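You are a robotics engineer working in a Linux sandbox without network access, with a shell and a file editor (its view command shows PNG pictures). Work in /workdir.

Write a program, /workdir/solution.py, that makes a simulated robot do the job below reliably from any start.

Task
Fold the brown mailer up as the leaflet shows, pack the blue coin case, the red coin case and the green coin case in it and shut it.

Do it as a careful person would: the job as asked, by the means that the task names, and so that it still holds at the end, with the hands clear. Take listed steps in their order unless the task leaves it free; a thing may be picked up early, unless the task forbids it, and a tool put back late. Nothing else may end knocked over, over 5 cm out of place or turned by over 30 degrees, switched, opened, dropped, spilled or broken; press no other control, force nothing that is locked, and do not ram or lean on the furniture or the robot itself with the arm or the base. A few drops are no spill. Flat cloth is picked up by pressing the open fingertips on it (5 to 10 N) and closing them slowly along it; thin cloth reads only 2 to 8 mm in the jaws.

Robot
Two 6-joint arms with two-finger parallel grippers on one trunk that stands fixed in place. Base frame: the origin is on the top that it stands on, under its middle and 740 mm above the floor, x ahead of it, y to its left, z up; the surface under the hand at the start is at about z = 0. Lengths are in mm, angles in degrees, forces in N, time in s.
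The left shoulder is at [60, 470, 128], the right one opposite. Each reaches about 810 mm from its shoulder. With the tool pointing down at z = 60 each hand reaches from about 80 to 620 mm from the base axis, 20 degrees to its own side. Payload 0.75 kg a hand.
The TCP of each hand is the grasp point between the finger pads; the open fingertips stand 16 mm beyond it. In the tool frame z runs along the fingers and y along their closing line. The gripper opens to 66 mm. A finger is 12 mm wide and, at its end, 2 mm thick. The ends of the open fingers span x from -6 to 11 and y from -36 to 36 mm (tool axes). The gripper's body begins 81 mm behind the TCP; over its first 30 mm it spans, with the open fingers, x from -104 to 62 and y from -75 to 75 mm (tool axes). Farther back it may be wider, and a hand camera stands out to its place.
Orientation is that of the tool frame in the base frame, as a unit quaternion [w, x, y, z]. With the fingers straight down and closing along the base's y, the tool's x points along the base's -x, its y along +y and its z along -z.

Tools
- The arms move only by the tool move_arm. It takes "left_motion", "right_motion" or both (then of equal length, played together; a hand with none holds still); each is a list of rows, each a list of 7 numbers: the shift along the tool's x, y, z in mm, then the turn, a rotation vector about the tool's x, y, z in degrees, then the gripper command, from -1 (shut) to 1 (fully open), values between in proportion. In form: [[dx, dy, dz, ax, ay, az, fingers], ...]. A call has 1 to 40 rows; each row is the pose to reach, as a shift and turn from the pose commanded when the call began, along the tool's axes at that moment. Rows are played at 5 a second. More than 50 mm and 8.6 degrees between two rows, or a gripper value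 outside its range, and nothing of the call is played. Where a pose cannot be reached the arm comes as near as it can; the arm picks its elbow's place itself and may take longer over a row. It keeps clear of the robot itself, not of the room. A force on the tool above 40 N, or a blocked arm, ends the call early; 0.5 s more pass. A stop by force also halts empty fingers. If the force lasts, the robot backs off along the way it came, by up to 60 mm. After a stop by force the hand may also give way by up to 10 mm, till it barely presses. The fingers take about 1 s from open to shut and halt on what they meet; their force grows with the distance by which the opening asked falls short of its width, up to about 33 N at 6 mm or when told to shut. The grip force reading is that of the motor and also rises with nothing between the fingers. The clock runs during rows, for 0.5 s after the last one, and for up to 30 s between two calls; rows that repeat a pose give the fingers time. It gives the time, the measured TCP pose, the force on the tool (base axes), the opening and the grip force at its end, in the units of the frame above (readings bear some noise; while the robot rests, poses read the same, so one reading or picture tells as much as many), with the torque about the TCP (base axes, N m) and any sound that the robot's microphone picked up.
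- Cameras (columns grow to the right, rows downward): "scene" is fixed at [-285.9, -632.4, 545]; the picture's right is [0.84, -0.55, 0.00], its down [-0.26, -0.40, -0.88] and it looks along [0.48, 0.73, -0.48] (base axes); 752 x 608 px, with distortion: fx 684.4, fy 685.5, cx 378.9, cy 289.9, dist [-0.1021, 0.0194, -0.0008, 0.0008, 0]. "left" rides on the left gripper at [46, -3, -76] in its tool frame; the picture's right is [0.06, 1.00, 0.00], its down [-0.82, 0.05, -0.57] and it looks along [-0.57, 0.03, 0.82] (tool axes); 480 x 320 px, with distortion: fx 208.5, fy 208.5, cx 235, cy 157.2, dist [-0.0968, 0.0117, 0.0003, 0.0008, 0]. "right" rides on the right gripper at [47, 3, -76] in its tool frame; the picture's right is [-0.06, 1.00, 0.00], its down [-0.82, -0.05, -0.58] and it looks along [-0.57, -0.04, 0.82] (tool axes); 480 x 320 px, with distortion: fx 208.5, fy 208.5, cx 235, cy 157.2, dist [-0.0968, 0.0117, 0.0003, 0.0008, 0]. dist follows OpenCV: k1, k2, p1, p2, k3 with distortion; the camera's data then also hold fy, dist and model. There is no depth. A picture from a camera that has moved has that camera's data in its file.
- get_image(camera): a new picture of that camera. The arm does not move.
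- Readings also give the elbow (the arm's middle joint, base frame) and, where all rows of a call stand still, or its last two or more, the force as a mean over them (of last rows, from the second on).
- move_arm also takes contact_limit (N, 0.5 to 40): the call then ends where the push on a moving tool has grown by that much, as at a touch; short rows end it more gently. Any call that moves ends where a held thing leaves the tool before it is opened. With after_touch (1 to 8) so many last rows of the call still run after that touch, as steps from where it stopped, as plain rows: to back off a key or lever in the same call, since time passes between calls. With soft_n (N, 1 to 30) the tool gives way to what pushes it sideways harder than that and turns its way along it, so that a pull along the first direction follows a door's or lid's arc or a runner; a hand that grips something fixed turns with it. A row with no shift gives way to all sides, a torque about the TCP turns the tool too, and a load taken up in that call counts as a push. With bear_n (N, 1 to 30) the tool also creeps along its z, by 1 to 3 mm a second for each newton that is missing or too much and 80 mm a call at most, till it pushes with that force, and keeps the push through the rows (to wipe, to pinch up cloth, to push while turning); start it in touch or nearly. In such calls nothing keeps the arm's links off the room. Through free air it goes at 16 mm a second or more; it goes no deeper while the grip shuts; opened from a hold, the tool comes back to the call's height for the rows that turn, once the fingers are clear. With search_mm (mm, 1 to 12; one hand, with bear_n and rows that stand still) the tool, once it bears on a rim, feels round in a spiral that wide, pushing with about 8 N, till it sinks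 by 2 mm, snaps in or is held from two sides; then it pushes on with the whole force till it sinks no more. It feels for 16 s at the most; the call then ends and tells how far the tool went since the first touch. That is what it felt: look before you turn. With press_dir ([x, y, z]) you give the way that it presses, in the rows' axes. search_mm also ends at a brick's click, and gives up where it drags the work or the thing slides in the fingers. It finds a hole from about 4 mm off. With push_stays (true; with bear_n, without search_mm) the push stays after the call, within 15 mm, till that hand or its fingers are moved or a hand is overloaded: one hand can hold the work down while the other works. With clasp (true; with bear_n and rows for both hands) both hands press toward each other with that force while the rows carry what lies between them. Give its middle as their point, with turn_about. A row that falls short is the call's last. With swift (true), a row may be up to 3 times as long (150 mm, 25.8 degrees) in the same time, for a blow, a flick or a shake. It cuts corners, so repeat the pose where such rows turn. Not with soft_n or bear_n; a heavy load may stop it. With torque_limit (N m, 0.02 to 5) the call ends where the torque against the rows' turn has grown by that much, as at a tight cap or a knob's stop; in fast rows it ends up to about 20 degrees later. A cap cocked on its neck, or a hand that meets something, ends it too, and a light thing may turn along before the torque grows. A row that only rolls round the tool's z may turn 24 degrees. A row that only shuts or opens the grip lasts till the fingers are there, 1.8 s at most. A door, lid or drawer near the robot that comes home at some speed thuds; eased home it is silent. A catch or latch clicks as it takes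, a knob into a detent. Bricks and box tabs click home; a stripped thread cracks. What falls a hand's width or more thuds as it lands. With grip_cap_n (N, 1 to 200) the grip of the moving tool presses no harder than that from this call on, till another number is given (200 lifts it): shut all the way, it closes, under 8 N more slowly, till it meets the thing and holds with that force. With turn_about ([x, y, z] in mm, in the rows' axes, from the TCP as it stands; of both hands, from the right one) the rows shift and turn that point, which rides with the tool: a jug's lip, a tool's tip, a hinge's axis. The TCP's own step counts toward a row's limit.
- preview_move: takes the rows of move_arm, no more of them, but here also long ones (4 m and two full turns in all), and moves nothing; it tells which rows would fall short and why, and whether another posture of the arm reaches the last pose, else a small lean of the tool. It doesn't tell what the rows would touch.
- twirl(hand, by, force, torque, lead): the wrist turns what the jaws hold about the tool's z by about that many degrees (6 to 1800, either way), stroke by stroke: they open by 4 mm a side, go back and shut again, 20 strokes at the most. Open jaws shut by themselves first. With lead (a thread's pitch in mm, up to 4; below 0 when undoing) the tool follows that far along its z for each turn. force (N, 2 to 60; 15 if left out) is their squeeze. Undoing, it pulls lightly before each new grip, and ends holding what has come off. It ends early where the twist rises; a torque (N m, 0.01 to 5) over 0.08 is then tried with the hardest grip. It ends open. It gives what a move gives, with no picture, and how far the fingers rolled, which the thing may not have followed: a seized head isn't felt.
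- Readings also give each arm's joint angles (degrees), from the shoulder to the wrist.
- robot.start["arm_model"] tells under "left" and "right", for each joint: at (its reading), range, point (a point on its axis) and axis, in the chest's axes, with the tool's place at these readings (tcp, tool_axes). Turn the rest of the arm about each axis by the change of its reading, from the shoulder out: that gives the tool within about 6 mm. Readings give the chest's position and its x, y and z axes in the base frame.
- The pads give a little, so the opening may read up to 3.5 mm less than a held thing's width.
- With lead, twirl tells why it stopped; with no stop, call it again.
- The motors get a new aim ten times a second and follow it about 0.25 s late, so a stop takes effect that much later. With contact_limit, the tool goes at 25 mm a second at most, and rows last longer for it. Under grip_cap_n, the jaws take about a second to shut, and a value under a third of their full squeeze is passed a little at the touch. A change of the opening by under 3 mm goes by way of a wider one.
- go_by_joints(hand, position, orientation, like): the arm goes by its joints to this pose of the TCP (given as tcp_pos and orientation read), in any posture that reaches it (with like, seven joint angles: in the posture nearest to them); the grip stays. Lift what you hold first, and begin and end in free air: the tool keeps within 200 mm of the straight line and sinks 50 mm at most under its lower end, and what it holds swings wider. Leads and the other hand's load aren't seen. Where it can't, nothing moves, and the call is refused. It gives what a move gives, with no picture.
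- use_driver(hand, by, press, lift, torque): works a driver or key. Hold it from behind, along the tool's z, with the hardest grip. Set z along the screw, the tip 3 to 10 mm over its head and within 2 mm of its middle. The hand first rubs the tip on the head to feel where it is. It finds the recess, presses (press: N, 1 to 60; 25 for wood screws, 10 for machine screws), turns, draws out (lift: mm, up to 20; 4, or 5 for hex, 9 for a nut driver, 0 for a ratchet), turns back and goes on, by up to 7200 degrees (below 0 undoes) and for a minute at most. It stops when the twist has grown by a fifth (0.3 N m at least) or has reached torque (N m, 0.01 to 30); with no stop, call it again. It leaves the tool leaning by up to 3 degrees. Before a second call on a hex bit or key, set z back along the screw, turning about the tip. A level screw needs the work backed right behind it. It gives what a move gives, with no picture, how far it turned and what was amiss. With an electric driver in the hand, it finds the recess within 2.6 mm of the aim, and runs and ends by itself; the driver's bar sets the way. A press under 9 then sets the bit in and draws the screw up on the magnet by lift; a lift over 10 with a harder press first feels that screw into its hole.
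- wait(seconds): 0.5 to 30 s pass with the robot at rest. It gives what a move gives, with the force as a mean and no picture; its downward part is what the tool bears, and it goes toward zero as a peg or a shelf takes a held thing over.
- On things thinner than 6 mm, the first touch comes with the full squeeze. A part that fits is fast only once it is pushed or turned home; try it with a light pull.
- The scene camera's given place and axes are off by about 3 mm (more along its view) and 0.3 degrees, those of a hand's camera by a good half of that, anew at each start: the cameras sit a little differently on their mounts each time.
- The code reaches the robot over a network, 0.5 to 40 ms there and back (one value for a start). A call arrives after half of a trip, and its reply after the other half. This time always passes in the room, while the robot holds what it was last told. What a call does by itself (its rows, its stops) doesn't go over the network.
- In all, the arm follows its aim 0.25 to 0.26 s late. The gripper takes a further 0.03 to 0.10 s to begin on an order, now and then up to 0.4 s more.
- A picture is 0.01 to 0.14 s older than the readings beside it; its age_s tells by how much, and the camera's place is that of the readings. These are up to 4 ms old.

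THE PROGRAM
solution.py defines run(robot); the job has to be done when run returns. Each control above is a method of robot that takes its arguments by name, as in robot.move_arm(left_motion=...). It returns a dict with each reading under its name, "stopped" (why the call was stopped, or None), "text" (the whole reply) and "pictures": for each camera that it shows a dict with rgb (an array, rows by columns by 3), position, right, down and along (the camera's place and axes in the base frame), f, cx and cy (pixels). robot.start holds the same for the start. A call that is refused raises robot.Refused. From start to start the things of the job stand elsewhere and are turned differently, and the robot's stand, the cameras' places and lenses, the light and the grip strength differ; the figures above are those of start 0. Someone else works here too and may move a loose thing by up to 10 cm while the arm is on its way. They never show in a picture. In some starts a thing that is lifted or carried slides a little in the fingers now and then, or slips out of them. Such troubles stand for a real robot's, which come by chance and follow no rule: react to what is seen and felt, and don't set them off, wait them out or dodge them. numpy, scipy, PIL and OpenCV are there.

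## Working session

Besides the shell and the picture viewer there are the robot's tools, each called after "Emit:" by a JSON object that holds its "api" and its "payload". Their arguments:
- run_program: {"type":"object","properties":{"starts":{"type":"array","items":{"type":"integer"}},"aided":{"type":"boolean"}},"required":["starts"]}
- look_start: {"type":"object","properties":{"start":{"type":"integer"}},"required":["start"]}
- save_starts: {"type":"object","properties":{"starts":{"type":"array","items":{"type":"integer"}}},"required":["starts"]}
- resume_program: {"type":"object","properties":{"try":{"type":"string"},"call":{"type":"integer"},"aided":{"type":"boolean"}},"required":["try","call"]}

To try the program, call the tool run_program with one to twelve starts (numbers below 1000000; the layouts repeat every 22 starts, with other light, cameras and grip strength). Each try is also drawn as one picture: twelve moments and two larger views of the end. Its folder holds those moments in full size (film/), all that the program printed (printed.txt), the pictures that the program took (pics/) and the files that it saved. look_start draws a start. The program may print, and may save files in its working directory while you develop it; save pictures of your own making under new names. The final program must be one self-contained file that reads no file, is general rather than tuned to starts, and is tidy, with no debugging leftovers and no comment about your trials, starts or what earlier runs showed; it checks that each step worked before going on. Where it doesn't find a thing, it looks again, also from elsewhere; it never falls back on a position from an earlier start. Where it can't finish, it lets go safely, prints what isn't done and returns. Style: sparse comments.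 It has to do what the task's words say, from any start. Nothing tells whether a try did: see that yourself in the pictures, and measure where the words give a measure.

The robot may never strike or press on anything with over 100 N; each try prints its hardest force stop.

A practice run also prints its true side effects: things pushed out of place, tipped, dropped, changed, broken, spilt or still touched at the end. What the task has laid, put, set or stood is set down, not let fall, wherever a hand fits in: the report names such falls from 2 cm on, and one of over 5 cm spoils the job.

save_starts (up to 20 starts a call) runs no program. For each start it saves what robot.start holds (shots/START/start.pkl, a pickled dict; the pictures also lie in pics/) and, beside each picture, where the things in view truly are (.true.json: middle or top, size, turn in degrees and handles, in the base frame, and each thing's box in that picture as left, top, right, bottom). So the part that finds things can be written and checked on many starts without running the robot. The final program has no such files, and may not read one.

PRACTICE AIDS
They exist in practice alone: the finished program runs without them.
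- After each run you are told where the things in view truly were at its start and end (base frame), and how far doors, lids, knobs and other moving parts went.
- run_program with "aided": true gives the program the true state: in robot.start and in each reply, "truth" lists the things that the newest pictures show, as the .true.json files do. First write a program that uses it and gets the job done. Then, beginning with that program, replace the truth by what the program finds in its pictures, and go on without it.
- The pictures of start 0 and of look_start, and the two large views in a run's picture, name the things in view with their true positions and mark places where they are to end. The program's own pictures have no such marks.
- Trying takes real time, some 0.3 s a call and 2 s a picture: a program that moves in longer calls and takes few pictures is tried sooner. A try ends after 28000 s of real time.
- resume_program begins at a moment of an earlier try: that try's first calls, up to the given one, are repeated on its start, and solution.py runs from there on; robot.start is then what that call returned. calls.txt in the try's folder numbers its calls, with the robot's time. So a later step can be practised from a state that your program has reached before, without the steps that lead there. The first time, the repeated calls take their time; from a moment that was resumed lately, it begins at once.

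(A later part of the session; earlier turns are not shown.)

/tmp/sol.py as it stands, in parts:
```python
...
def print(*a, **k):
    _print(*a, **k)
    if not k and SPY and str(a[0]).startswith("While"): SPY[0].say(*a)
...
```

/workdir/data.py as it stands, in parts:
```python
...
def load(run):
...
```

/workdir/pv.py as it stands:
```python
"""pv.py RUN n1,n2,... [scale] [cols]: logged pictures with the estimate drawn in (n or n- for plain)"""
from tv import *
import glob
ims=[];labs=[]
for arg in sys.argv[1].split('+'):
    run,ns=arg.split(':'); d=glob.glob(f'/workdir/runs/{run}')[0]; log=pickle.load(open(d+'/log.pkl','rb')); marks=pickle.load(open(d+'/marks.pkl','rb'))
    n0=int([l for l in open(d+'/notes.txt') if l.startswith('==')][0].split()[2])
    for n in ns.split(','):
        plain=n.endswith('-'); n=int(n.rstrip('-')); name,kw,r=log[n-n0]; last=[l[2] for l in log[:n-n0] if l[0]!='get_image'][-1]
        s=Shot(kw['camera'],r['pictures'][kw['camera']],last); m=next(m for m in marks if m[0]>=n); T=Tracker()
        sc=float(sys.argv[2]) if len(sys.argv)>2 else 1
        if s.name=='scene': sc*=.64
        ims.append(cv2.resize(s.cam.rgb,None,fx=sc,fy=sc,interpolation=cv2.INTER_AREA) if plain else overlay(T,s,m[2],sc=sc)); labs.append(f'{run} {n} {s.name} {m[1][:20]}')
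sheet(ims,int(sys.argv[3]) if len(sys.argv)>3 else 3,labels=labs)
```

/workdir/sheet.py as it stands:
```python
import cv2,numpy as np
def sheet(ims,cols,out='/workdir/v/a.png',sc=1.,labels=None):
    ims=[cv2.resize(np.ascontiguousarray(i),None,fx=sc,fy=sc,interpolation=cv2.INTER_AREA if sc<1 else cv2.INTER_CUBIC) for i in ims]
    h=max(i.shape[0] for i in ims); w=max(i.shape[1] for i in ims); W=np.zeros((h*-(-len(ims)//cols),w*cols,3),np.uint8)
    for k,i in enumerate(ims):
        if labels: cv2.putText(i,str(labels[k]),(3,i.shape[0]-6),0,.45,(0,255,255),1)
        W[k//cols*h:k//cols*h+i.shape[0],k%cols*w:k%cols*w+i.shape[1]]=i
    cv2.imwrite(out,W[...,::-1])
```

```bash
cd /workdir && head -c 6000 runs/053_start5/notes.txt | cut -c1-260; echo ------; grep -n -m30 "" runs/053_start38/notes.txt | cut -c1-240
```

```text
== finding_the_mailer 0 0.0 0
[4] find_box<survey [126 246 1] d[0.1 -4 -2.8] q=184/0.64  26 -3 0 22 -5
[6] survey [123 248 4] d[-2.7 -1.5 -0.5] q=180/0.58 
[9] survey [126 248 4] d[0 -2.1 0.1] q=153/0.66 
[11] survey [127 247 5] d[0.8 -2.7 0.8] q=205/0.64 
      edge -63.0 [-0.7  0.2 -0.1  2.2 -0.1  1.5] [ 0.3 -0.1 -0.3  0.3 -1.2 -0.1]
== freeing_it_of_the_cloth 12 21.7 32
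[14] free_of_cloth [125 247 5] d[-0.7 -3.2 0.7] q=184/0.63 
      touch left -0.9 -2.5 [-2.4  0.3  9.4]
      touch right 3.4 2.0 [ 0.9 11.1 10.1]
[33]   cloth 208 [346. 329.   3.]
      touch left 0.4 -1.0 [ 0.8 -1.7  8.6]
[44]   cloth 146 [355. 218.   3.]
      touch left 0.2 -1.0 [-0.1 -1.9  9.5]
[55]   cloth 38 [358. 284.   3.]
== front_wall 57 75.5 249
      weak (171, np.float64(0.28395309017077763))
[61] lay_out<front_wall [74 255 -2] d[-1.2 -3.8 0.5] q=396/0.58  47 -16 40 42 -46 49 44 -20 43 -16 47 41 45 -34 -37
TROUBLE Stuck('the mailer has shifted') front_wall:982 lay_out:954 look:799
[64] trouble [74 255 -2] d[-1.2 -3.8 0.5] | l miss[0.2 1.5 0.2] F[0 0 4] g66.0 | r miss[-0.2 -0.7 0.2] F[3 6 0] g63.5
[74] find_box [75 258 -2] d[0.5 -1.3 0.9] q=184/0.62  20 -7 -4 -19 18 20 22 -8 -8 -4 27 -7 26 -0 -1
[77] lay_out<front_wall [74 255 -2] d[-0.6 -3.8 0.7] q=168/0.63 
      touch left 2.1 2.0 [ 0.9 -0.3  7.8]
   # 82 stops so far: 1, the hardest at 40 N
   # 82 stopped in row 3 (left hand): the force on the tool passed its limit at 40 N (the readings are from after the stop); the commanded pose is now the measured one
TROUBLE Stuck('stopped in row 3 (left hand): the force on the tool passed its limit at 40 N (the readings are from after the stop); the commanded pose is now the measured one') front_wall:982 lay_out:962 follow:636 play:688
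[85] trouble [74 255 -2] d[3.4 0.2 0.7] | l miss[0 0 0] F[-1 -9 0] g0.0 | r miss[-1 -1.9 1.2] F[0 1 -1] g63.5
   # 86 stops so far: 1, the hardest at 40 N
   # 87 stops so far: 1, the hardest at 40 N
   # 88 stops so far: 1, the hardest at 40 N
   # 89 stops so far: 1, the hardest at 40 N
   # 90 stops so far: 1, the hardest at 40 N
   # 91 stops so far: 1, the hardest at 40 N
   # 92 stops so far: 1, the hardest at 40 N
   # 93 stops so far: 1, the hardest at 40 N
   # 94 stops so far: 1, the hardest at 40 N
[95] find_box [74 260 -3] d[1.3 -2 0.5] front=0!3 q=180/0.60  19 -7 16 -19 -13 23 -9 -4 17 -4 23 -6 -1 22 -3
   # 96 stops so far: 1, the hardest at 40 N
   # 97 stops so far: 1, the hardest at 40 N
[98] lay_out<front_wall [73 258 -3] d[0.1 -4.2 0.4] q=168/0.64 
   # 99 stops so far: 1, the hardest at 40 N
   # 100 stops so far: 1, the hardest at 40 N
   # 101 stops so far: 1, the hardest at 40 N
   # 102 stops so far: 1, the hardest at 40 N
      touch left 1.7 0.5 [-1.5  1.2 15. ]
   # 103 stops so far: 1, the hardest at 40 N
   # 104 stops so far: 2, the hardest at 40 N
   # 104 stopped in row 4 (left hand): the force on the tool passed its limit at 40 N (the readings are from after the stop); the commanded pose is now the measured one
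TROUBLE Stuck('stopped in row 4 (left hand): the force on the tool passed its limit at 40 N (the readings are from after the stop); the commanded pose is now the measured one') front_wall:982 lay_out:962 follow:636 play:688
[107] trouble [73 258 -3] d[8.1 4.8 0.4] | l miss[0 0 0] F[-1 -3 0] g0.0 | r miss[0.7 0.3 -1.1] F[1 -0 -0] g63.5
   # 108 stops so far: 2, the hardest at 40 N
   # 109 stops so far: 2, the hardest at 40 N
   # 110 stops so far: 2, the hardest at 40 N
   # 111 stops so far: 2, the hardest at 40 N
   # 112 stops so far: 2, the hardest at 40 N
   # 113 stops so far: 2, the hardest at 40 N
   # 114 stops so far: 2, the hardest at 40 N
   # 115 stops so far: 2, the hardest at 40 N
   # 116 stops so far: 2, the hardest at 40 N
[117] find_box [66 258 -3] d[0.5 -1.8 0.3] front=0!3 q=191/0.62  20 20 -13 -4 18 24 -5 -10 -7 20 28 -6 -2 1 -6
   # 118 stops so far: 2, the hardest at 40 N
   # 119 stops so far: 2, the hardest at 40 N
[120] lay_out<front_wall [65 256 -3] d[-0.7 -3.5 0 ] q=167/0.64 
   # 121 stops so far: 2, the hardest at 40 N
   # 122 stops so far: 2, the hardest at 40 N
   # 123 stops so far: 2, the hardest at 40 N
      touch left 2.1 2.0 [-1.1  1.2  7.8]
   # 124 stops so far: 2, the hardest at 40 N
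   # 125 stops so far: 3, the hardest at 40 N
   # 125 stopped in row 3 (left hand): the force on the tool passed its limit at 40 N (the readings are from after the stop); the commanded pose is now the measured one
TROUBLE Stuck('stopped in row 3 (left hand): the force on the tool passed its limit at 40 N (the readings are from after the stop); the commanded pose is now the measured one') front_wall:982 lay_out:962 follow:636 play:688
[128] trouble [65 256 -3] d[0.3 -3.5 0 ] | l miss[0 0 0] F[-1 -4 2] g0.3 | r miss[1.2 -0.1 -1 ] F[-0 -0 -0] g63.5
   # 129 stops so far: 3, the hardest at 40 N
   # 130 stops so far: 3, the hardest at 40 N
   # 131 stops so far: 3, the hardest at 40 N
   # 132 stops so far: 3, the hardest at 40 N
   # 133 stops so far: 3, the hardest at 40 N
   # 134 stops so far: 3, the hardest at 40 N
   # 135 stops so far: 3, the hardest at 40 N
   # 136 stops so far: 3, the hardest at 40 N
GAVE UP front_wall
------
1:== finding_the_mailer 0 0.0 0
2:[4] find_box<survey [129 193 -7] d[0.1 9.6 2 ] q=185/0.67  31 -0 1 26 30
3:[6] survey [135 191 -7] d[6.3 7.5 1.5] q=173/0.66 
4:[9] survey [131 187 -9] d[2.3 3.7 0.5] q=162/0.64 
5:[11] survey [131 185 -9] d[1.5 1.6 0.2] q=185/0.63 
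6:      edge -63.5 [ 0.7  0.1 -0.6 -1.2 -1.6 -0.4] [-0.2  0.2  0.  -0.9  0.2 -1. ]
7:== freeing_it_of_the_cloth 12 21.1 31
8:[14] free_of_cloth [133 185 -9] d[4 1.9 -0 ] q=204/0.67 
9:      touch left 3.9 2.0 [ 2.7 -2.1  8.9]
10:      touch right 0.7 2.0 [-1.1  2.4  7.4]
11:[30]   cloth 214 [352.  20.   3.]
12:      touch left 2.8 0.5 [ 3.5 -6.9 13.9]
13:[40]   cloth 88 [358. 137.   3.]
14:== front_wall 42 59.7 194
15:      weak (177, np.float64(0.28323130344449965))
16:[46] lay_out<front_wall [83 182 -7] d[3.2 3 -0.5] q=458/0.65  75 -5 -25 -1 71 76 73 71 -21 69 73 72 -40 -39 -40
17:TROUBLE Stuck('the mailer has shifted') front_wall:982 lay_out:954 look:799
18:[49] trouble [83 182 -7] d[3.2 3 -0.5] | l miss[-0 0.8 -1 ] F[-0 -6 1] g65.5 | r miss[-1 -1 0.5] F[3 5 0] g65.6
19:[59] find_box [83 183 -7] d[3.3 3.6 -0.4] front=0!10 q=177/0.66  23 -6 24 18 -16 30 -3 -3 -1 -9 29 -4 1 -4 29
20:[62] lay_out<front_wall [83 182 -7] d[3.2 3 -0.3] front=0!3 q=170/0.67 
21:      touch left 1.9 2.0 [-1.9  1.   8.2]
22:[68] lay_out<front_wall [30 203 -7] d[4.7 2.3 -0.2] front=0!3 | l miss[5.1 3.3 0.1] F[5 -6 10] g0.0 q=130/0.67 
23:      touch right 1.2 -4.0 [1.5 2.5 8.1]
24:[80] front_wall [30 203 -8] d[5.9 0.8 -0.6] q=224/0.54 
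25:[82] begun [30 203 -8] d[5.9 0.8 -0.6] tilt 2 back=2 front=14 | l miss[-0.9 0.7 -2.1] F[-8 -7 -6] g51.0 | r miss[-1.7 1.8 0.8] F[0 7 18] g0.0
26:[85] front held [30 203 -8] d[3.9 1.8 0.4] back=0 front=144 Lfe=-21 Rfe=-21 | l miss[-3.3 0.1 1.8] F[-6 1 11] g25.9 | r miss[0.2 1 -0.3] F[2 5 16] g0.0
27:[89] check<front_wall [31 201 -8] d[5.1 0.5 0 ] front=84 Lfe=-7 Rfe=-7!-3 q=217/0.54  24 18 18
28:== back_wall 91 133.1 349
29:[93] to_back_station<back_wall<press_back [31 200 -8] d[4.7 2.4 0 ] Rfe=-7!-4 q=183/0.67 
30:[98] to_back_station<back_wall<press_back [59 195 21] d[6.9 1.6 -0 ] tilt 1 front=89 Rfe=-7!-4 q=101/0.69 
```

```bash
cd /workdir && cat > lg.py <<'EOF'
import sys,pickle,numpy as np
np.set_printoptions(precision=1,suppress=True,linewidth=200)
run,a,b=sys.argv[1],int(sys.argv[2]),int(sys.argv[3]); hands=sys.argv[4:] or ['left','right']
import glob
log=pickle.load(open(glob.glob(f'/workdir/runs/{run}')[0]+'/log.pkl','rb'))
for i in range(a,min(b+1,len(log))):
    n,kw,r=log[i]
    s=f'{i} {n[:6]} '+' '.join(f'{k[0]}{len(v)}' for k,v in kw.items() if k.endswith('motion'))+f" t={r.get('t')}"
    for h in hands:
        if h+'_tcp_pos' in r: s+=f" {h[0]}{np.array(r[h+'_tcp_pos'])} F{np.array(r[h+'_ft_force']).round(0)} g{r[h+'_finger_gap']}"
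    for t in r.get('truth') or []:
        if t['name']=='brown mailer': s+=f" box{np.array(t['centre'][:2])} {t['yaw']}"
    print(s)
EOF
python3 lg.py 053_start5 14 34; python3 lg.py 053_start38 14 31; for s in 7 31 33 25; do grep -m1 -A12 "== freeing" runs/053_start$s/notes.txt | cut -c1-150; done
```

```text
14 get_im  t=None box[126. 250.] -86.0
15 move_a l12 t=27.5 l[413.6 240.7  23.5] F[ 2. -1.  3.] g66.1 r[ 242.8 -121.5  159.9] F[3. 4. 1.] g66.0 box[126. 250.] -86.0
16 move_a l1 t=28.2 l[413.6 240.8  21.8] F[ 1. -1.  3.] g66.1 r[ 242.8 -121.6  159.9] F[3. 5. 1.] g66.0 box[126. 250.] -86.0
17 move_a l1 t=29.0 l[413.5 240.8  20.4] F[ 1. -1.  4.] g66.1 r[ 242.9 -121.6  160. ] F[ 3.  5. -0.] g66.0 box[126. 250.] -86.0
18 move_a l1 t=29.7 l[413.7 240.9  18.6] F[ 1. -2.  3.] g66.1 r[ 243.  -121.9  160.1] F[ 4.  4. -0.] g66.0 box[126. 250.] -86.0
19 move_a l1 t=30.4 l[413.6 240.7  17.8] F[ 0. -1.  5.] g66.1 r[ 243.  -122.   160.2] F[ 2.  4. -0.] g66.0 box[126. 250.] -86.0
20 move_a l1 t=31.2 l[413.6 240.8  17.7] F[-2.  0.  9.] g66.1 r[ 243.  -122.   160.2] F[3. 4. 1.] g66.0 box[126. 250.] -86.0
21 move_a l1 t=31.9 l[413.7 240.6  17.6] F[ 2. -3. 18.] g66.1 r[ 243.  -122.1  160.3] F[ 4.  4. -0.] g66.0 box[126. 250.] -86.0
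22 move_a r12 t=34.8 l[413.7 240.7  17.6] F[ 2. -2. 18.] g66.1 r[212.3 198.   18.2] F[ -3. -17.  -1.] g0.2 box[126. 250.] -86.0
23 move_a r1 t=35.8 l[413.7 240.7  17.6] F[ 1. -2. 17.] g66.1 r[212.5 199.1  17.7] F[0. 2. 2.] g0.2 box[126. 250.] -86.0
24 move_a r1 t=36.5 l[413.7 240.7  17.6] F[ 1. -2. 16.] g66.1 r[212.9 200.1  15.8] F[ 1. 11. 10.] g0.2 box[126. 251.] -86.0
25 move_a r1 t=37.3 l[413.6 240.7  17.5] F[ 0. -3. 16.] g66.1 r[213.1 199.4  15.8] F[ 3. 20. 20.] g0.2 box[126. 251.] -86.0
26 move_a r6 t=39.0 l[413.6 240.6  17.6] F[ 0. -1. 17.] g66.1 r[130.2 193.4  16.6] F[ 8.  9. 10.] g0.2 box[ 61. 251.] -88.0
27 move_a r2 t=40.0 l[413.5 240.7  17.6] F[ 0. -2. 16.] g66.0 r[115.1 201.   15.8] F[  7. -20.  18.] g0.2 box[ 60. 260.] -90.0
28 move_a r3 t=41.1 l[413.5 240.7  17.6] F[ 0. -1. 17.] g66.0 r[115.  199.5  16.1] F[ 2. 18.  9.] g0.2 box[ 61. 259.] -90.0
29 move_a l4 t=42.5 l[452.3 235.8  17.6] F[-14.   3.  10.] g66.0 r[119.4 198.   16.6] F[ 3. 11.  7.] g0.2 box[ 74. 261.] -93.0
30 move_a l2 t=43.4 l[458.9 239.9  25. ] F[-1. -0. -5.] g66.1 r[119.6 197.8  16.4] F[ 2. 10. 10.] g0.2 box[ 75. 261.] -93.0
31 move_a l5 t=44.9 l[461.2 242.2 115.7] F[-0.  0. -4.] g66.1 r[119.6 197.7  16.4] F[ 3. 10.  9.] g0.2 box[ 74. 261.] -93.0
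32 move_a l7 t=46.8 l[311.4 201.8 216.2] F[ 2. -2. -2.] g66.1 r[119.5 197.6  16.4] F[ 2.  8. 10.] g0.2 box[ 74. 261.] -93.0
33 get_im  t=None box[ 74. 261.] -93.0
34 move_a l11 t=49.6 l[352.9 330.5  24.3] F[ 1. -1.  3.] g0.0 r[119.3 197.4  16.3] F[1. 9. 9.] g0.2 box[ 74. 260.] -93.0
14 get_im  t=None box[129. 183.] -99.0
15 move_a l12 t=26.9 l[413.9 152.7  21.9] F[ 1. -1.  3.] g66.3 r[ 240.  -114.1  168.3] F[ 4.  5. -0.] g66.0 box[129. 183.] -99.0
16 move_a l1 t=27.7 l[414.5 152.6  21.1] F[ 2. -3.  6.] g66.2 r[ 240.1 -114.2  168.3] F[3. 5. 1.] g66.0 box[129. 183.] -99.0
17 move_a l1 t=28.4 l[414.8 152.4  20.9] F[ 3. -2.  9.] g66.2 r[ 240.1 -114.2  168.4] F[3. 4. 1.] g66.0 box[129. 183.] -99.0
18 move_a l1 t=29.1 l[414.7 152.5  20.6] F[ 0. -1. 13.] g66.2 r[ 240.1 -114.3  168.4] F[2. 4. 1.] g66.0 box[129. 183.] -99.0
19 move_a r11 t=31.9 l[414.6 152.7  20.6] F[ 1. -1. 12.] g66.3 r[210.1 169.5  27. ] F[ -4. -14.   0.] g0.0 box[129. 183.] -99.0
20 move_a r1 t=32.6 l[414.6 152.7  20.6] F[ 0. -2. 12.] g66.3 r[210.2 168.8  23.2] F[ -3. -14.   1.] g0.0 box[129. 183.] -99.0
21 move_a r1 t=33.4 l[414.6 152.7  20.6] F[ 2. -1. 12.] g66.3 r[210.  168.7  22.5] F[-1.  2.  7.] g0.0 box[129. 183.] -99.0
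22 move_a r1 t=34.1 l[414.6 152.7  20.6] F[ 0. -2. 11.] g66.3 r[209.9 168.7  22.3] F[ 3. 17. 23.] g0.0 box[129. 183.] -99.0
23 move_a r7 t=36.0 l[413.  153.3  18.2] F[-0. -1. 12.] g66.3 r[131.4 173.   22.9] F[12. -6. 19.] g0.0 box[ 89. 180.] -97.0
24 move_a r2 t=37.0 l[412.6 153.3  18.2] F[ 0.  0. 12.] g65.8 r[ 92.  178.9  23.3] F[10.  0. 16.] g0.0 box[ 79. 183.] -97.0
25 move_a r3 t=38.1 l[412.5 153.3  18.2] F[ 0. -0. 11.] g65.9 r[ 91.  176.3  23.2] F[ 1. 15. 11.] g0.0 box[ 80. 181.] -97.0
26 move_a l4 t=39.4 l[452.8 149.2  19.2] F[-12.   5.   5.] g66.0 r[ 91.2 176.1  23.2] F[-0. 12. 11.] g0.0 box[ 80. 181.] -97.0
27 move_a l2 t=40.4 l[458.6 151.7  29.4] F[-0.  0. -4.] g65.8 r[ 91.3 176.1  23.2] F[ 0. 14. 10.] g0.0 box[ 80. 180.] -97.0
28 move_a l5 t=41.9 l[458.6 151.8 119.7] F[ 1.  0. -4.] g65.8 r[ 91.3 176.   23.2] F[-0. 12. 10.] g0.0 box[ 80. 180.] -97.0
29 move_a l7 t=43.8 l[303.5 205.1 215.2] F[ 6. -5.  1.] g65.8 r[ 91.3 175.9  23.2] F[ 1. 11. 10.] g0.0 box[ 80. 180.] -97.0
30 get_im  t=None box[ 80. 180.] -97.0
31 move_a l11 t=46.6 l[356.1  32.4  21.9] F[ 1. -2.  3.] g0.0 r[ 91.3 175.3  23.4] F[-1. 10.  9.] g0.0 box[ 80. 180.] -97.0
== freeing_it_of_the_cloth 12 20.9 29
[14] free_of_cloth [125 148 6] d[-2.4 -2.2 1 ] q=180/0.66 
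      touch left -2.4 -4.0 [-3.6  2.4  8.6]
      touch right -0.9 -7.0 [ -5.  -16.6   7.4]
[40]   cloth 642 [328. 251.   3.]
      touch left -1.2 -2.5 [-1.5 -1.2  9.5]
[52]   cloth 247 [337. 167.   3.]
      touch left -1.6 -4.0 [-1.4 -0.2 11.9]
[65]   cloth 91 [358. 221.   3.]
== front_wall 67 80.8 275
      weak (176, np.float64(0.3206015236598621))
[71] lay_out<front_wall [52 181 -2] d[-3.7 -2.6 -0.3] q=428/0.63  64 -13 -6 61 -14 67 62 -33 -49 -39 64 64 64 -13 61
      touch left 0.9 2.0 [-3.1  5.2  8.1]
== freeing_it_of_the_cloth 12 21.2 27
[14] free_of_cloth [103 166 15] d[-3.4 -0.4 -0.2] q=161/0.67 
      touch left -2.6 -4.0 [ 1.6 -0.8  8.8]
      touch right 1.0 0.5 [-0.1  8.3 12.1]
[35]   cloth 0 
== front_wall 37 51.2 144
[39] lay_out<front_wall [10 191 14] d[-2.7 1.2 0.5] q=167/0.66 
      touch left -0.0 -1.0 [-1.7 -0.8  8.2]
[47] lay_out<front_wall [19 218 14] d[-2.4 2.7 -0.4] q=128/0.66 
      touch right 1.8 -4.0 [1.5 1.6 7.6]
[59] front_wall [18 217 14] d[-4.3 -1.4 -0.2] q=247/0.59 
[61] begun [18 217 14] d[-4.3 -1.4 0.8] tilt 2 back=2 front=12 | l miss[-0.8 0.2 -2.2] F[-9 -6 -6] g50.8 | r miss[-0.9 2.1 0.7] F[3 5 17] g0.0
[64] front held [18 217 14] d[-8.3 -1.4 1.8] back=0 front=140 Lfe=-10 Rfe=-10 | l miss[-0.5 -0.6 1.8] F[-4 -0 10] g26.2 | r miss[1.7 0.5 -0.4] F[4 7 1
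== freeing_it_of_the_cloth 12 20.9 30
[14] free_of_cloth [109 202 -8] d[2.6 0.6 -0.1] q=207/0.64 
      touch left 0.1 -2.5 [-2.6  3.1  7.2]
      touch right 2.4 3.5 [0.9 6.5 7.3]
[32]   cloth 0 
== front_wall 34 48.4 129
[36] lay_out<front_wall [29 205 -9] d[2.5 3 -0.2] q=164/0.66 
      touch right 2.9 -4.0 [ 0.6 -3.4  8.4]
[47] front_wall [28 205 -9] d[2 -0.3 -0.5] q=215/0.58 
[49] begun [28 205 -9] d[2 -0.3 -0.5] tilt 2 back=2 front=13 | l miss[-1.1 0.9 -2.5] F[-6 -7 -6] g50.7 | r miss[-1.1 1.3 0.9] F[-0 2 17] g0.1
[52] front held [28 205 -9] d[1 0.7 -0.5] back=0 front=143 Lfe=-18 Rfe=-18 | l miss[-2.1 1 1.8] F[-7 1 10] g25.8 | r miss[-0.2 0.8 -0.1] F[-0 4 16] g0
[56] check<front_wall [29 204 -9] d[2 -0.2 -0.5] front=83 Lfe=-5 Rfe=-5 q=232/0.61  35 21 19
== back_wall 58 82.8 196
== freeing_it_of_the_cloth 12 21.1 28
[14] free_of_cloth [122 159 11] d[-0.4 3.6 0.1] q=169/0.68 
      touch left 4.1 2.0 [-0.1 -0.3  8.2]
      touch right 1.7 0.5 [ 0.1  5.5 10. ]
[31]   cloth 606 [310.  20.   3.]
      touch left 3.7 2.0 [ 4.  -5.6 11.4]
[40]   cloth 74 [352. 116.   3.]
      touch left 2.6 -1.0 [-4.   5.6 10.2]
[51]   cloth 0 
== front_wall 53 71.5 235
[55] lay_out<front_wall [20 180 15] d[0 3.5 -0 ] q=171/0.70 
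      touch left 2.2 2.0 [-0.6  0.4  9.1]
[61] lay_out<front_wall [22 219 14] d[0.9 2.6 -0.1] q=133/0.67 
```

```bash
cd /workdir && python3 lg.py 053_start5 77 86 left; python3 lg.py 053_start5 98 105 left; python3 lg.py 053_start5 120 126 left; python3 - <<'EOF'
import pickle,numpy as np
np.set_printoptions(precision=1,suppress=True,linewidth=200)
log=pickle.load(open('/workdir/runs/053_start5/log.pkl','rb'))
for i in (81,82): print(np.array(log[i][1]['left_motion'])); print(log[i][2]['text'][:900])
EOF
python3 pv.py 053_start5:77-,83-,84-,105- 1 2
```

```text
77 get_im  t=None box[ 75. 259.] -93.0
78 move_a l7 t=111.5 l[ 89.2 226.1  23.8] F[-0. -1.  3.] g0.0 box[ 75. 259.] -93.0
79 move_a l1 t=112.2 l[ 89.1 226.6  21.5] F[-0. -0.  4.] g0.0 box[ 75. 259.] -93.0
80 move_a l1 t=113.0 l[ 89.1 226.2  21.1] F[ 1. -0.  8.] g0.0 box[ 75. 259.] -93.0
81 move_a l1 t=113.7 l[ 88.9 226.2  20.6] F[-3. -2. 33.] g0.0 box[ 75. 259.] -93.0
82 move_a l6 t=114.7 l[ 85.1 221.5  21.1] F[-2. -8.  0.] g0.0 box[ 71. 255.] -93.0
83 get_im  t=None box[ 71. 255.] -93.0
84 get_im  t=None box[ 71. 255.] -93.0
85 get_im  t=None box[ 71. 255.] -93.0
86 move_a r1 t=115.5 l[ 85.6 221.8  21. ] F[-2. -6.  3.] g0.0 box[ 71. 255.] -93.0
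98 get_im  t=None box[ 73. 262.] -93.0
99 move_a l7 t=139.3 l[ 87.1 227.4  24.5] F[ 0. -2.  4.] g0.0 box[ 73. 262.] -93.0
100 move_a l1 t=140.0 l[ 86.9 227.   22.8] F[ 0. -1.  5.] g0.0 box[ 73. 262.] -93.0
101 move_a l1 t=140.7 l[ 86.7 226.6  21.5] F[-1. -1.  3.] g0.0 box[ 73. 262.] -93.0
102 move_a l1 t=141.5 l[ 86.8 226.3  20.8] F[-2.  1. 15.] g0.0 box[ 73. 261.] -93.0
103 move_a l1 t=142.2 l[ 86.7 226.2  20.6] F[-1. -4. 29.] g0.0 box[ 73. 261.] -93.0
104 move_a l6 t=143.4 l[ 77.  216.1  21.7] F[-1. -3.  0.] g0.0 box[ 65. 253.] -93.0
105 get_im  t=None box[ 65. 253.] -93.0
120 get_im  t=None box[ 66. 260.] -93.0
121 move_a l7 t=168.4 l[ 79.4 225.9  25. ] F[ 1. -1.  4.] g0.3 box[ 66. 260.] -93.0
122 move_a l1 t=169.1 l[ 78.6 226.   22.6] F[-1. -1.  2.] g0.3 box[ 66. 260.] -93.0
123 move_a l1 t=169.9 l[ 78.8 226.7  21.2] F[-1.  1.  8.] g0.3 box[ 66. 260.] -93.0
124 move_a l1 t=170.6 l[ 78.8 226.7  20.9] F[-2. -2. 26.] g0.3 box[ 66. 260.] -93.0
125 move_a l5 t=171.6 l[ 78.1 224.4  21.4] F[-2. -4.  2.] g0.3 box[ 65. 260.] -93.0
126 get_im  t=None box[ 65. 260.] -93.0
[[-2.1 -9.4  5.6  1.8 -0.3  0.2 -1. ]]
t: 113.7
left_tcp_pos: [88.9, 226.2, 20.6]
left_orientation: [0.071, 0.993, -0.055, 0.083]
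left_ft_force: [-2.8, -2.5, 33.1]
left_wrist_torque: [0.17, 0.03, 0.13]
left_finger_gap: 0.0
left_grasp_force: 24.3
left_joint angles: [90.6, -9.7, 0.0, 146.4, -15.7, 35.8, -83.7]
left_elbow: [61.6, 461.9, 432.9]
right_tcp_pos: [237.1, -119.2, 164.1]
right_orientation: [-0.1, 0.86, -0.497, -0.062]
right_ft_force: [0.9, 2.3, -0.6]
right_wrist_torque: [0.01, -0.01, -0.02]
right_finger_gap: 63.5
right_grasp_force: 0.1
right_joint angles: [59.6, 0.2, 0.0, 103.2, 7.8, 65.3, -62.9]
right_elbow: [90.9, -415.8, 429.5]
left joints allow a turn about the tool's z of: [90.0, -260.0]
chest position: [-0.0, 0.1, 128.0]
chest axes: [[1.0, 0.0, 0.0001], [0.0, 1.0, 0.0003], [-0.0001, -0.0003, 1.0]]
[[ -6.8  17.3  -3.4  -0.7   0.2  -0.2  -1. ]
 [-15.3  28.   -3.6  -0.8   0.3  -0.2  -1. ]
 [-23.7  38.7  -3.8  -0.8   0.4  -0.2  -1. ]
 [-32.2  49.3  -4.   -0.9   0.4  -0.2  -1. ]
 [-40.6  59.9  -4.1  -0.9   0.5  -0.2  -1. ]
 [-49.1  70.5  -4.3  -0.9   0.5  -0.2  -1. ]]
t: 114.7
left_tcp_pos: [85.1, 221.5, 21.1]
left_orientation: [0.069, 0.992, -0.056, 0.085]
left_ft_force: [-1.6, -8.5, 0.5]
left_wrist_torque: [0.3, -0.06, 0.11]
left_finger_gap: 0.0
left_grasp_force: 0.3
left_joint angles: [91.8, -8.8, 0.0, 145.3, -16.1, 36.4, -82.3]
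left_elbow: [59.4, 455.7, 431.0]
right_tcp_pos: [237.3, -119.4, 164.2]
right_orientation: [-0.101, 0.86, -0.497, -0.061]
right_ft_force: [0.3, 0.7, -0.6]
right_wrist_torque: [0.11, -0.02, -0.04]
right_finger_gap: 63.5
right_grasp_force: 0.0
right_joint angles: [59.6, 0.2, 0.0, 103.2, 7.7, 65.3, -62.9]
right_elbow: [90.9, -415.8, 429.5]
left joints allow a turn about the tool's z of: [90.0, -250.0]
chest position: [-0.0, 0.1, 128.0]
chest axes: [[1.0, 0.0, 0.0], [0.0, 1.0, 0.0], [0.0, 0.0, 1.0]]
stops so far: 1, the hardest at 40 N
stopped in row 3 (left hand): the force on the tool passed its limit at 40 N (the readings are
```

View /workdir/v/a.png

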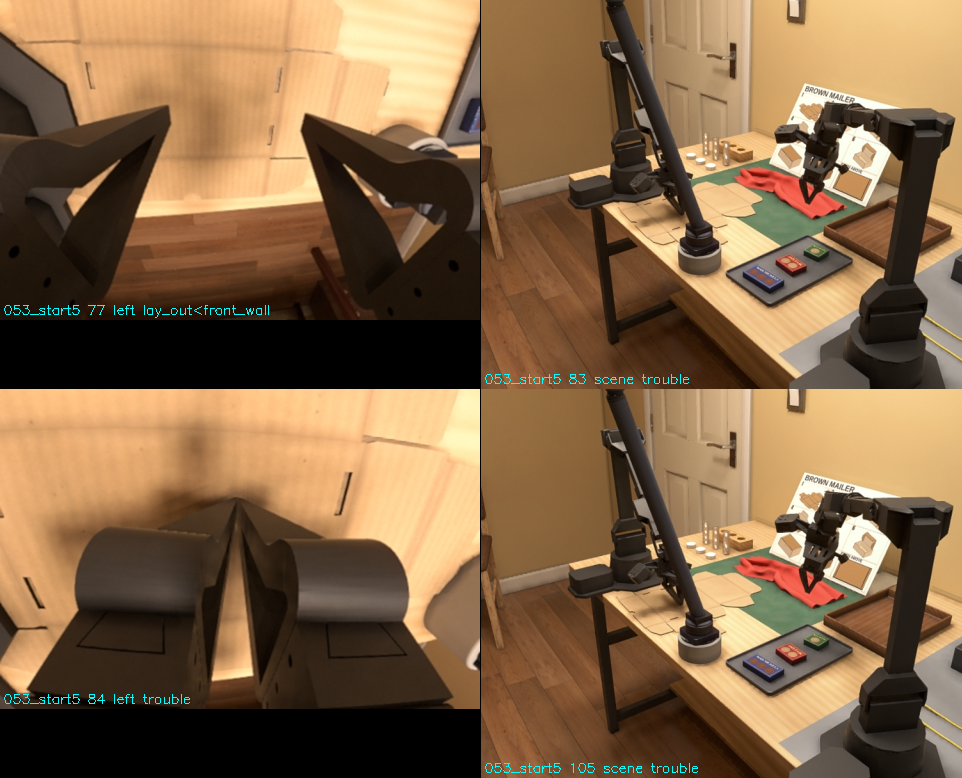

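```bash
cd /workdir && ls runs | tail -60 | tr '\n' ' '; python3 - <<'EOF'
import pickle,numpy as np,glob,re
np.set_printoptions(precision=0,suppress=True,linewidth=200)
for d in sorted(glob.glob('/workdir/runs/0[45]*')):
    try: txt=open(d+'/notes.txt').read()
    except: continue
    ns=[int(m) for m in re.findall(r'^\[(\d+)\] lay_out',txt,re.M)]
    if len(ns)<2 or not txt.startswith('== find') and not txt.startswith('== survey'): continue
    try: log=pickle.load(open(d+'/log.pkl','rb'))
    except: continue
    def box(r):
        for t in r.get('truth') or []:
            if t['name']=='brown mailer': return np.array(t['centre'][:2])
    for n in ns[1:]:
        i=n-1
        while log[i][0]!='move_arm': i-=1
        j=i-1
        while log[j][0]!='move_arm': j-=1
        a,b=log[j][2],log[i][2]
        if a['left_tcp_pos'][2]>40 or box(a) is None: continue
        print(d[-14:],np.array(a['left_tcp_pos'][:2]),'F',a['left_ft_force'][2],b['left_ft_force'][2],'hand',np.subtract(b['left_tcp_pos'],a['left_tcp_pos'])[:2],'box',box(b)-box(a))
EOF
```

```text
025_start7 026_start7 027_start7 028_start7 029_start7 030_start7 031_start7 032_start7 033_start7 034_start17 034_start5 034_start7 035_start17 035_start6 036_start14 036_start17 036_start7 037_start7 038_start7 039_start7 040_start7 041_start7 042_start7 043_start7 044_start7 045_start7 046_start7 047_start7 048_start7 049_start7 050_start0 050_start1 050_start10 050_start12 050_start13 050_start14 050_start17 050_start2 050_start3 050_start4 050_start8 050_start9 051_start0 051_start1 051_start4 051_start7 052_start1 052_start10 052_start2 052_start5 052_start7 052_start8 053_start1 053_start24 053_start25 053_start31 053_start33 053_start38 053_start5 053_start7 uns/051_start0 [ 16. 236.] F 26.2 8.1 hand [14. 14.]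 box [13. 12.]
uns/051_start1 [ 63. 195.] F 27.2 10.3 hand [-37.  15.] box [-31.  13.]
uns/051_start7 [ 16. 202.] F 26.2 13.5 hand [18. 17.] box [16. 16.]
uns/052_start1 [ 63. 194.] F 28.9 2.1 hand [-36.  16.] box [-31.  12.]
ns/052_start10 [ 59. 219.] F 29.4 10.0 hand [-40.  32.] box [-32.  23.]
uns/052_start2 [112. 262.] F 31.2 25.3 hand [-90. -16.] box [-72. -17.]
uns/052_start2 [ 21. 245.] F 25.3 26.2 hand [-14.   0.] box [-13.  -1.]
uns/052_start8 [ 79. 177.] F 23.9 8.2 hand [-42.  42.] box [-38.  34.]
uns/053_start1 [ 63. 195.] F 32.0 3.7 hand [-38.  14.] box [-32.  11.]
ns/053_start24 [128. 232.] F 21.3 9.3 hand [-86. -13.] box [-68. -13.]
ns/053_start24 [ 41. 218.] F 9.3 24.3 hand [-15.  -1.] box [-13.  -1.]
ns/053_start25 [ 32. 199.] F 29.6 6.0 hand [ 1. 45.] box [ 1. 39.]
ns/053_start31 [ 21. 204.] F 18.1 10.4 hand [10. 32.] box [ 8. 25.]
ns/053_start38 [101. 203.] F 29.0 9.6 hand [-59.  28.] box [-54.  22.]
uns/053_start7 [ 68. 195.] F 28.3 4.3 hand [-32.  24.] box [-30.  21.]
```

```bash
cd /workdir && grep -n -B1 "inside {" runs/053_start*/notes.txt | grep -v "^--" | sed 's/array//g' | cut -c1-230 | head -50
```

```text
runs/053_start1/notes.txt-82-[242] look_inside<pack [136 127 61] d[-7.1 0.9 0.1] blue[3 24 11 -1 0] | l miss[1.3 -1.6 4.5] F[-1 -0 0] g63.8 q=132/0.70 
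runs/053_start1/notes.txt:83:      inside {'blue': (194, ([-3., 15.])), 'red': (4, ([-10.,  29.])), 'green': (0, '')}
runs/053_start1/notes.txt-89-[258] look_inside<pack [136 127 61] d[-7.4 1.2 0.1] blue[3 30 11 -2 0] red[ 3 -29 11 -1 0] | l miss[1.7 -1.3 5.5] F[-0 -0 0] g63.8 q=134/0.70 
runs/053_start1/notes.txt:90:      inside {'blue': (178, ([-3., 18.])), 'red': (276, ([  1., -33.])), 'green': (0, '')}
runs/053_start1/notes.txt-96-[273] look_inside<pack [135 127 61] d[-7.6 1.4 0.2] Ltop=80!78 lid=8!11 green[2 0 27 0 0] | l miss[1.8 -1.4 5.7] F[-0 -1 -0] g63.8 q=143/0.72 
runs/053_start1/notes.txt:97:      inside {'blue': (78, ([-8., 22.])), 'red': (199, ([  4., -39.])), 'green': (249, ([-7., -0.]))}
runs/053_start24/notes.txt-89-[279] look_inside<pack [148 129 61] d[-1.9 -4.3 0.9] blue[-1 28 11 -6 0] Rinner=105!98 Rtop=74!82 | l miss[0.6 -0.9 5 ] F[-2 -1 0] g65.9 q=108/0.70 
runs/053_start24/notes.txt:90:      inside {'blue': (85, ([-22.,  19.])), 'red': (3, ([-21.,  33.])), 'green': (0, '')}
runs/053_start24/notes.txt-96-[294] look_inside<pack [148 129 61] d[-2.4 -4 0.9] Rbe=90!92 Rinner=105!99 Rtop=74!81 red[ 1 -29 11 -1 0] | l miss[0.8 -0.8 5.4] F[0 -0 -0] g65.9 q=110/0.69 
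runs/053_start24/notes.txt:97:      inside {'blue': (74, ([-21.,  21.])), 'red': (255, ([  0., -27.])), 'green': (0, '')}
runs/053_start24/notes.txt-103-[309] look_inside<pack [148 129 61] d[-1.9 -4.1 0.9] Rinner=105!99 Rtop=74!80 green[ 1 2 27 -90 0] | l miss[0.9 -0.8 5.7] F[-0 -1 -0] g65.9 q=121/0.69 
runs/053_start24/notes.txt:104:      inside {'blue': (40, ([-25.,  25.])), 'red': (145, ([  5., -34.])), 'green': (157, ([-9., -2.]))}
runs/053_start31/notes.txt-84-[262] look_inside<pack [143 127 60] d[-1.1 0.5 0.3] blue[ 3 26 11 -10 0] Rinner=101!97 Rtop=78!83 | l miss[0.8 -1.2 4.6] F[-2 -0 0] g64.0 q=135/0.70 
runs/053_start31/notes.txt:85:      inside {'blue': (100, ([ 1., 18.])), 'red': (1, ([-16.,  26.])), 'green': (0, '')}
runs/053_start31/notes.txt-91-[277] look_inside<pack [143 128 60] d[-1.5 0.6 0.2] blue[ 3 29 11 -10 0] Rinner=101!97 Rtop=78!83 red[ 3 -28 11 0 0] | l miss[1.6 -1.5 5.3] F[-0 -0 0] g64.0 q=130/0.71 
runs/053_start31/notes.txt:92:      inside {'blue': (95, ([ 4., 21.])), 'red': (240, ([ -1., -31.])), 'green': (0, '')}
runs/053_start31/notes.txt-98-[292] look_inside<pack [142 128 60] d[-1.9 0.6 0.2] lid=9!11 Rinner=101!98 Rtop=78!82 green[-2 -0 27 -90 0] | l miss[1.8 -1.4 5.6] F[-0 0 0] g64.0 q=131/0.71 
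runs/053_start31/notes.txt:99:      inside {'blue': (50, ([18., 28.])), 'red': (146, ([  6., -40.])), 'green': (142, ([-15.,   1.]))}
runs/053_start33/notes.txt-82-[246] look_inside<pack [149 126 61] d[-0.2 -2.8 -1.3] blue[1 28 11 0 0] Rbe=90!93 Rinner=99!96 Rtop=80!84 q=141/0.68 
runs/053_start33/notes.txt:83:      inside {'blue': (86, ([-4., 15.])), 'red': (2, ([-20.,  25.])), 'green': (0, '')}
runs/053_start33/notes.txt-89-[261] look_inside<pack [148 126 61] d[-0.9 -2.8 -1.4] blue[2 33 11 -3 0] lid=9!11 Rbe=90!94 Rinner=99!96 Rtop=80!84 red[ 2 -26 11 0 0] | l miss[0.3 -0.9 4.1] F[-1 0 -1] g66.0 q=135/0.70 
runs/053_start33/notes.txt:90:      inside {'blue': (68, ([-2., 20.])), 'red': (254, ([ -1., -30.])), 'green': (0, '')}
runs/053_start33/notes.txt-96-[276] look_inside<pack [148 126 61] d[-0.9 -3.2 -1.4] lid=9!12 Rbe=90!94 Rinner=99!96 Rtop=80!84 green[5 2 27 0 0] | l miss[0.2 -0.5 4.6] F[0 -1 1] g66.0 q=136/0.67 
runs/053_start33/notes.txt:97:      inside {'blue': (30, ([-13.,  23.])), 'red': (208, ([  0., -34.])), 'green': (118, ([-9., -1.]))}
runs/053_start38/notes.txt-92-[283] look_inside<pack [149 127 61] d[4.9 -0.5 -0.4] blue[1 27 11 0 0] Lbe=90 Rtop=80!82 | l miss[0.7 -0.3 4.2] F[-1 -0 0] g63.8 q=137/0.70 
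runs/053_start38/notes.txt:93:      inside {'blue': (7, ([-15.,  21.])), 'red': (0, ''), 'green': (0, '')}
runs/053_start7/notes.txt-89-[293] look_inside<pack [146 126 61] d[-2.4 -2 0.5] blue[2 24 11 0 0] Rinner=100!98 Rtop=79!82 q=151/0.70 
runs/053_start7/notes.txt:90:      inside {'blue': (124, ([-0., 14.])), 'red': (1, ([-26.,  22.])), 'green': (0, '')}
runs/053_start7/notes.txt-96-[308] look_inside<pack [144 127 61] d[-3.6 -1.5 0.4] blue[3 29 11 -3 0] Rinner=100!98 Rtop=79!82 red[ 1 -29 11 0 0] q=151/0.73 
runs/053_start7/notes.txt:97:      inside {'blue': (114, ([ 9., 20.])), 'red': (158, ([ -9., -33.])), 'green': (0, '')}
runs/053_start7/notes.txt-103-[323] look_inside<pack [144 126 61] d[-3.9 -1.9 0.4] Linner=98!100 Ltop=82!79 lid=9!11 Rinner=100!98 Rtop=79!82 green[4 -0 27 0 0] q=151/0.71 
runs/053_start7/notes.txt:104:      inside {'blue': (43, ([ 6., 27.])), 'red': (150, ([ -5., -36.])), 'green': (160, ([-12.,  -2.]))}
```

```bash
cd /workdir && python3 pv.py 053_start38:283-+053_start24:279-,309-+053_start33:276-+053_start1:273-+053_start31:277- 1 3
```

```text
(no output)
```

View /workdir/v/a.png

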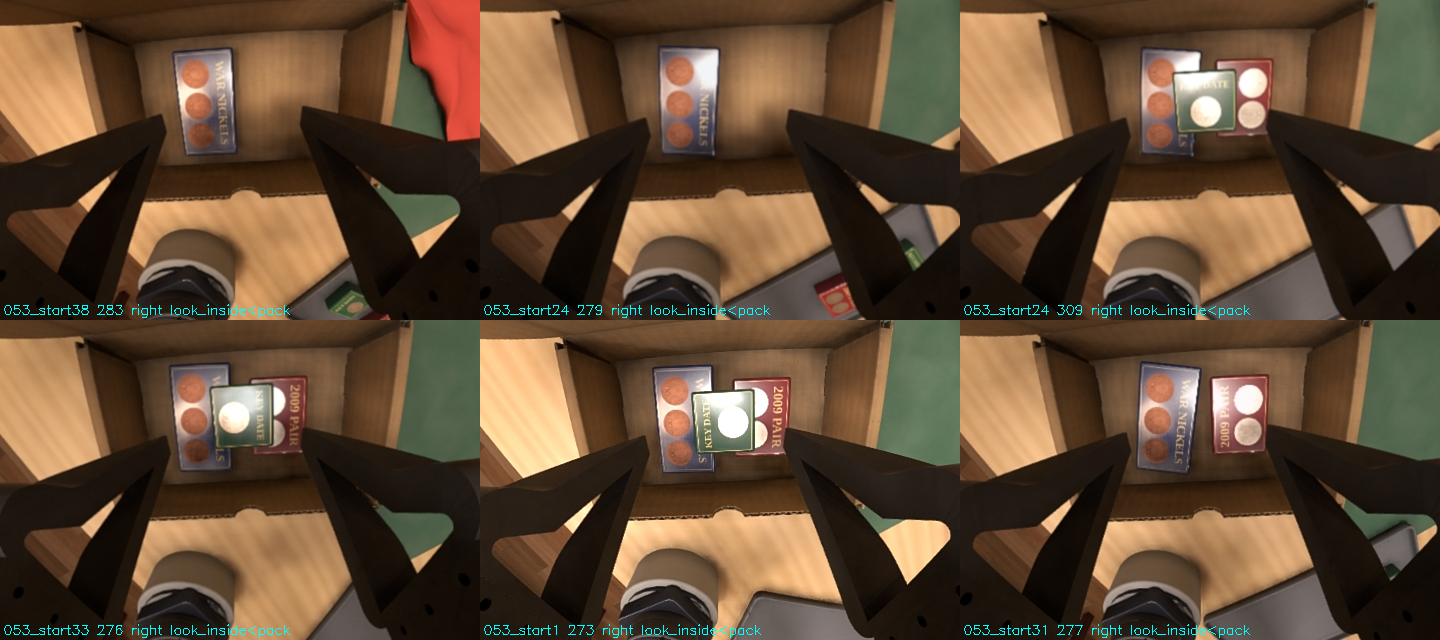

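```bash
cd /workdir && cat tv.py | head -30; cat t8.py | head -30
```

```text
"""Offline helpers for the tracker."""
import time,sys,pickle
for f in 'kin cam box par eye find arm'.split(): exec(open(f'/workdir/src/{f}.py').read())
from data import *
from sheet import sheet
np.set_printoptions(precision=1,suppress=True,linewidth=200)
def truth_state(d,T):
    b=d['box']; x=T.x
    x[:6]=[*b['centre'][:2],0,0,0,(b['yaw']+270)%360-180]
    for n,i in ANGLE.items(): x[i]=d['angles'].get(n,0)
    return x
def overlay(T,shot,x,share=None,col=(0,255,0),im=None,sc=1):
    im=cv2.resize(shot.cam.rgb,None,fx=sc,fy=sc,interpolation=cv2.INTER_CUBIC) if im is None else im
    uv,along,line,width,J=T.edges(shot,x)
    if len(uv)<1: return im
    at,worth=shot.peaks(uv,along,line,width,6); ok=((np.abs(at)<np.hypot(1.2,.7*width)[:,None])*worth).max(1)>.3
    for p,a,o,l in zip(uv,along,ok,line):
        p=(p+.5)*sc-.5
        cv2.line(im,tuple(np.int32((p-a*1.5*sc)*16)),tuple(np.int32((p+a*1.5*sc)*16)),((0,255,255) if l else col) if o else (255,0,255),1,cv2.LINE_AA,4)
    return im
def masked(shot,sc=1):
    im=shot.cam.rgb.copy(); e=cv2.morphologyEx(shot.free.astype(np.uint8),cv2.MORPH_GRADIENT,np.ones((2,2)))>0; im[e]=(60,90,255)
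    return cv2.resize(im,None,fx=sc,fy=sc,interpolation=cv2.INTER_CUBIC)
from tv import *
import glob
ims=[];labs=[]
for run in ('052_start1','052_start2','052_start8','052_start10'):
    d='runs/'+run; log=pickle.load(open(d+'/log.pkl','rb')); marks=pickle.load(open(d+'/marks.pkl','rb'))
    k=0
    for n,tag,x,est in marks:
        if 'over box' in tag:
            colour=('blue','red','green')[k]; k+=1
            name,kw,r=log[n]; last=[l[2] for l in log[:n] if l[0]!='get_image'][-1]
            s=Shot('right',r['pictures']['right'],last); T=Tracker(); T.x=x.copy()
            p,R=fk('right',s.q+x[ZERO['right']]); tip=p+R@TIP
            v=CaseView(s,T.placed(s)); yaw=x[5]
            e,tint,place=v.fit(colour,tip[2]-3,tip[:2],[yaw],16)
            t={t['name']:t for t in r['truth']}; c=t[colour+' coin case']; m=t['brown mailer']
            gauge=x[:2]-m['centre'][:2]; B=rz(yaw)[:2,:2]
            print(run,colour,round(e,2),round(tint,2),'est off',(B.T@(place[:2]-tip[:2])).round(1),round(place[2]-yaw),'true off',(B.T@(c['centre'][:2]+gauge-tip[:2])).round(1),c['centre'][2]-8-(tip[2]-3).round(),c['tilt'])
            im=s.cam.rgb.copy(); h=np.array(CASES[colour])/2
            uv=v.cam.project(np.array([[a*h[0],b*h[1],13] for a,b in ((1,1),(1,-1),(-1,-1),(-1,1))])@rz(place[2]).T+[*place[:2],tip[2]])
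            cv2.polylines(im,[np.int32(uv)],True,(0,255,255),1); ims.append(cv2.resize(im,None,fx=.7,fy=.7)); labs.append(run[4:]+colour)
sheet(ims,3,labels=labs)
```

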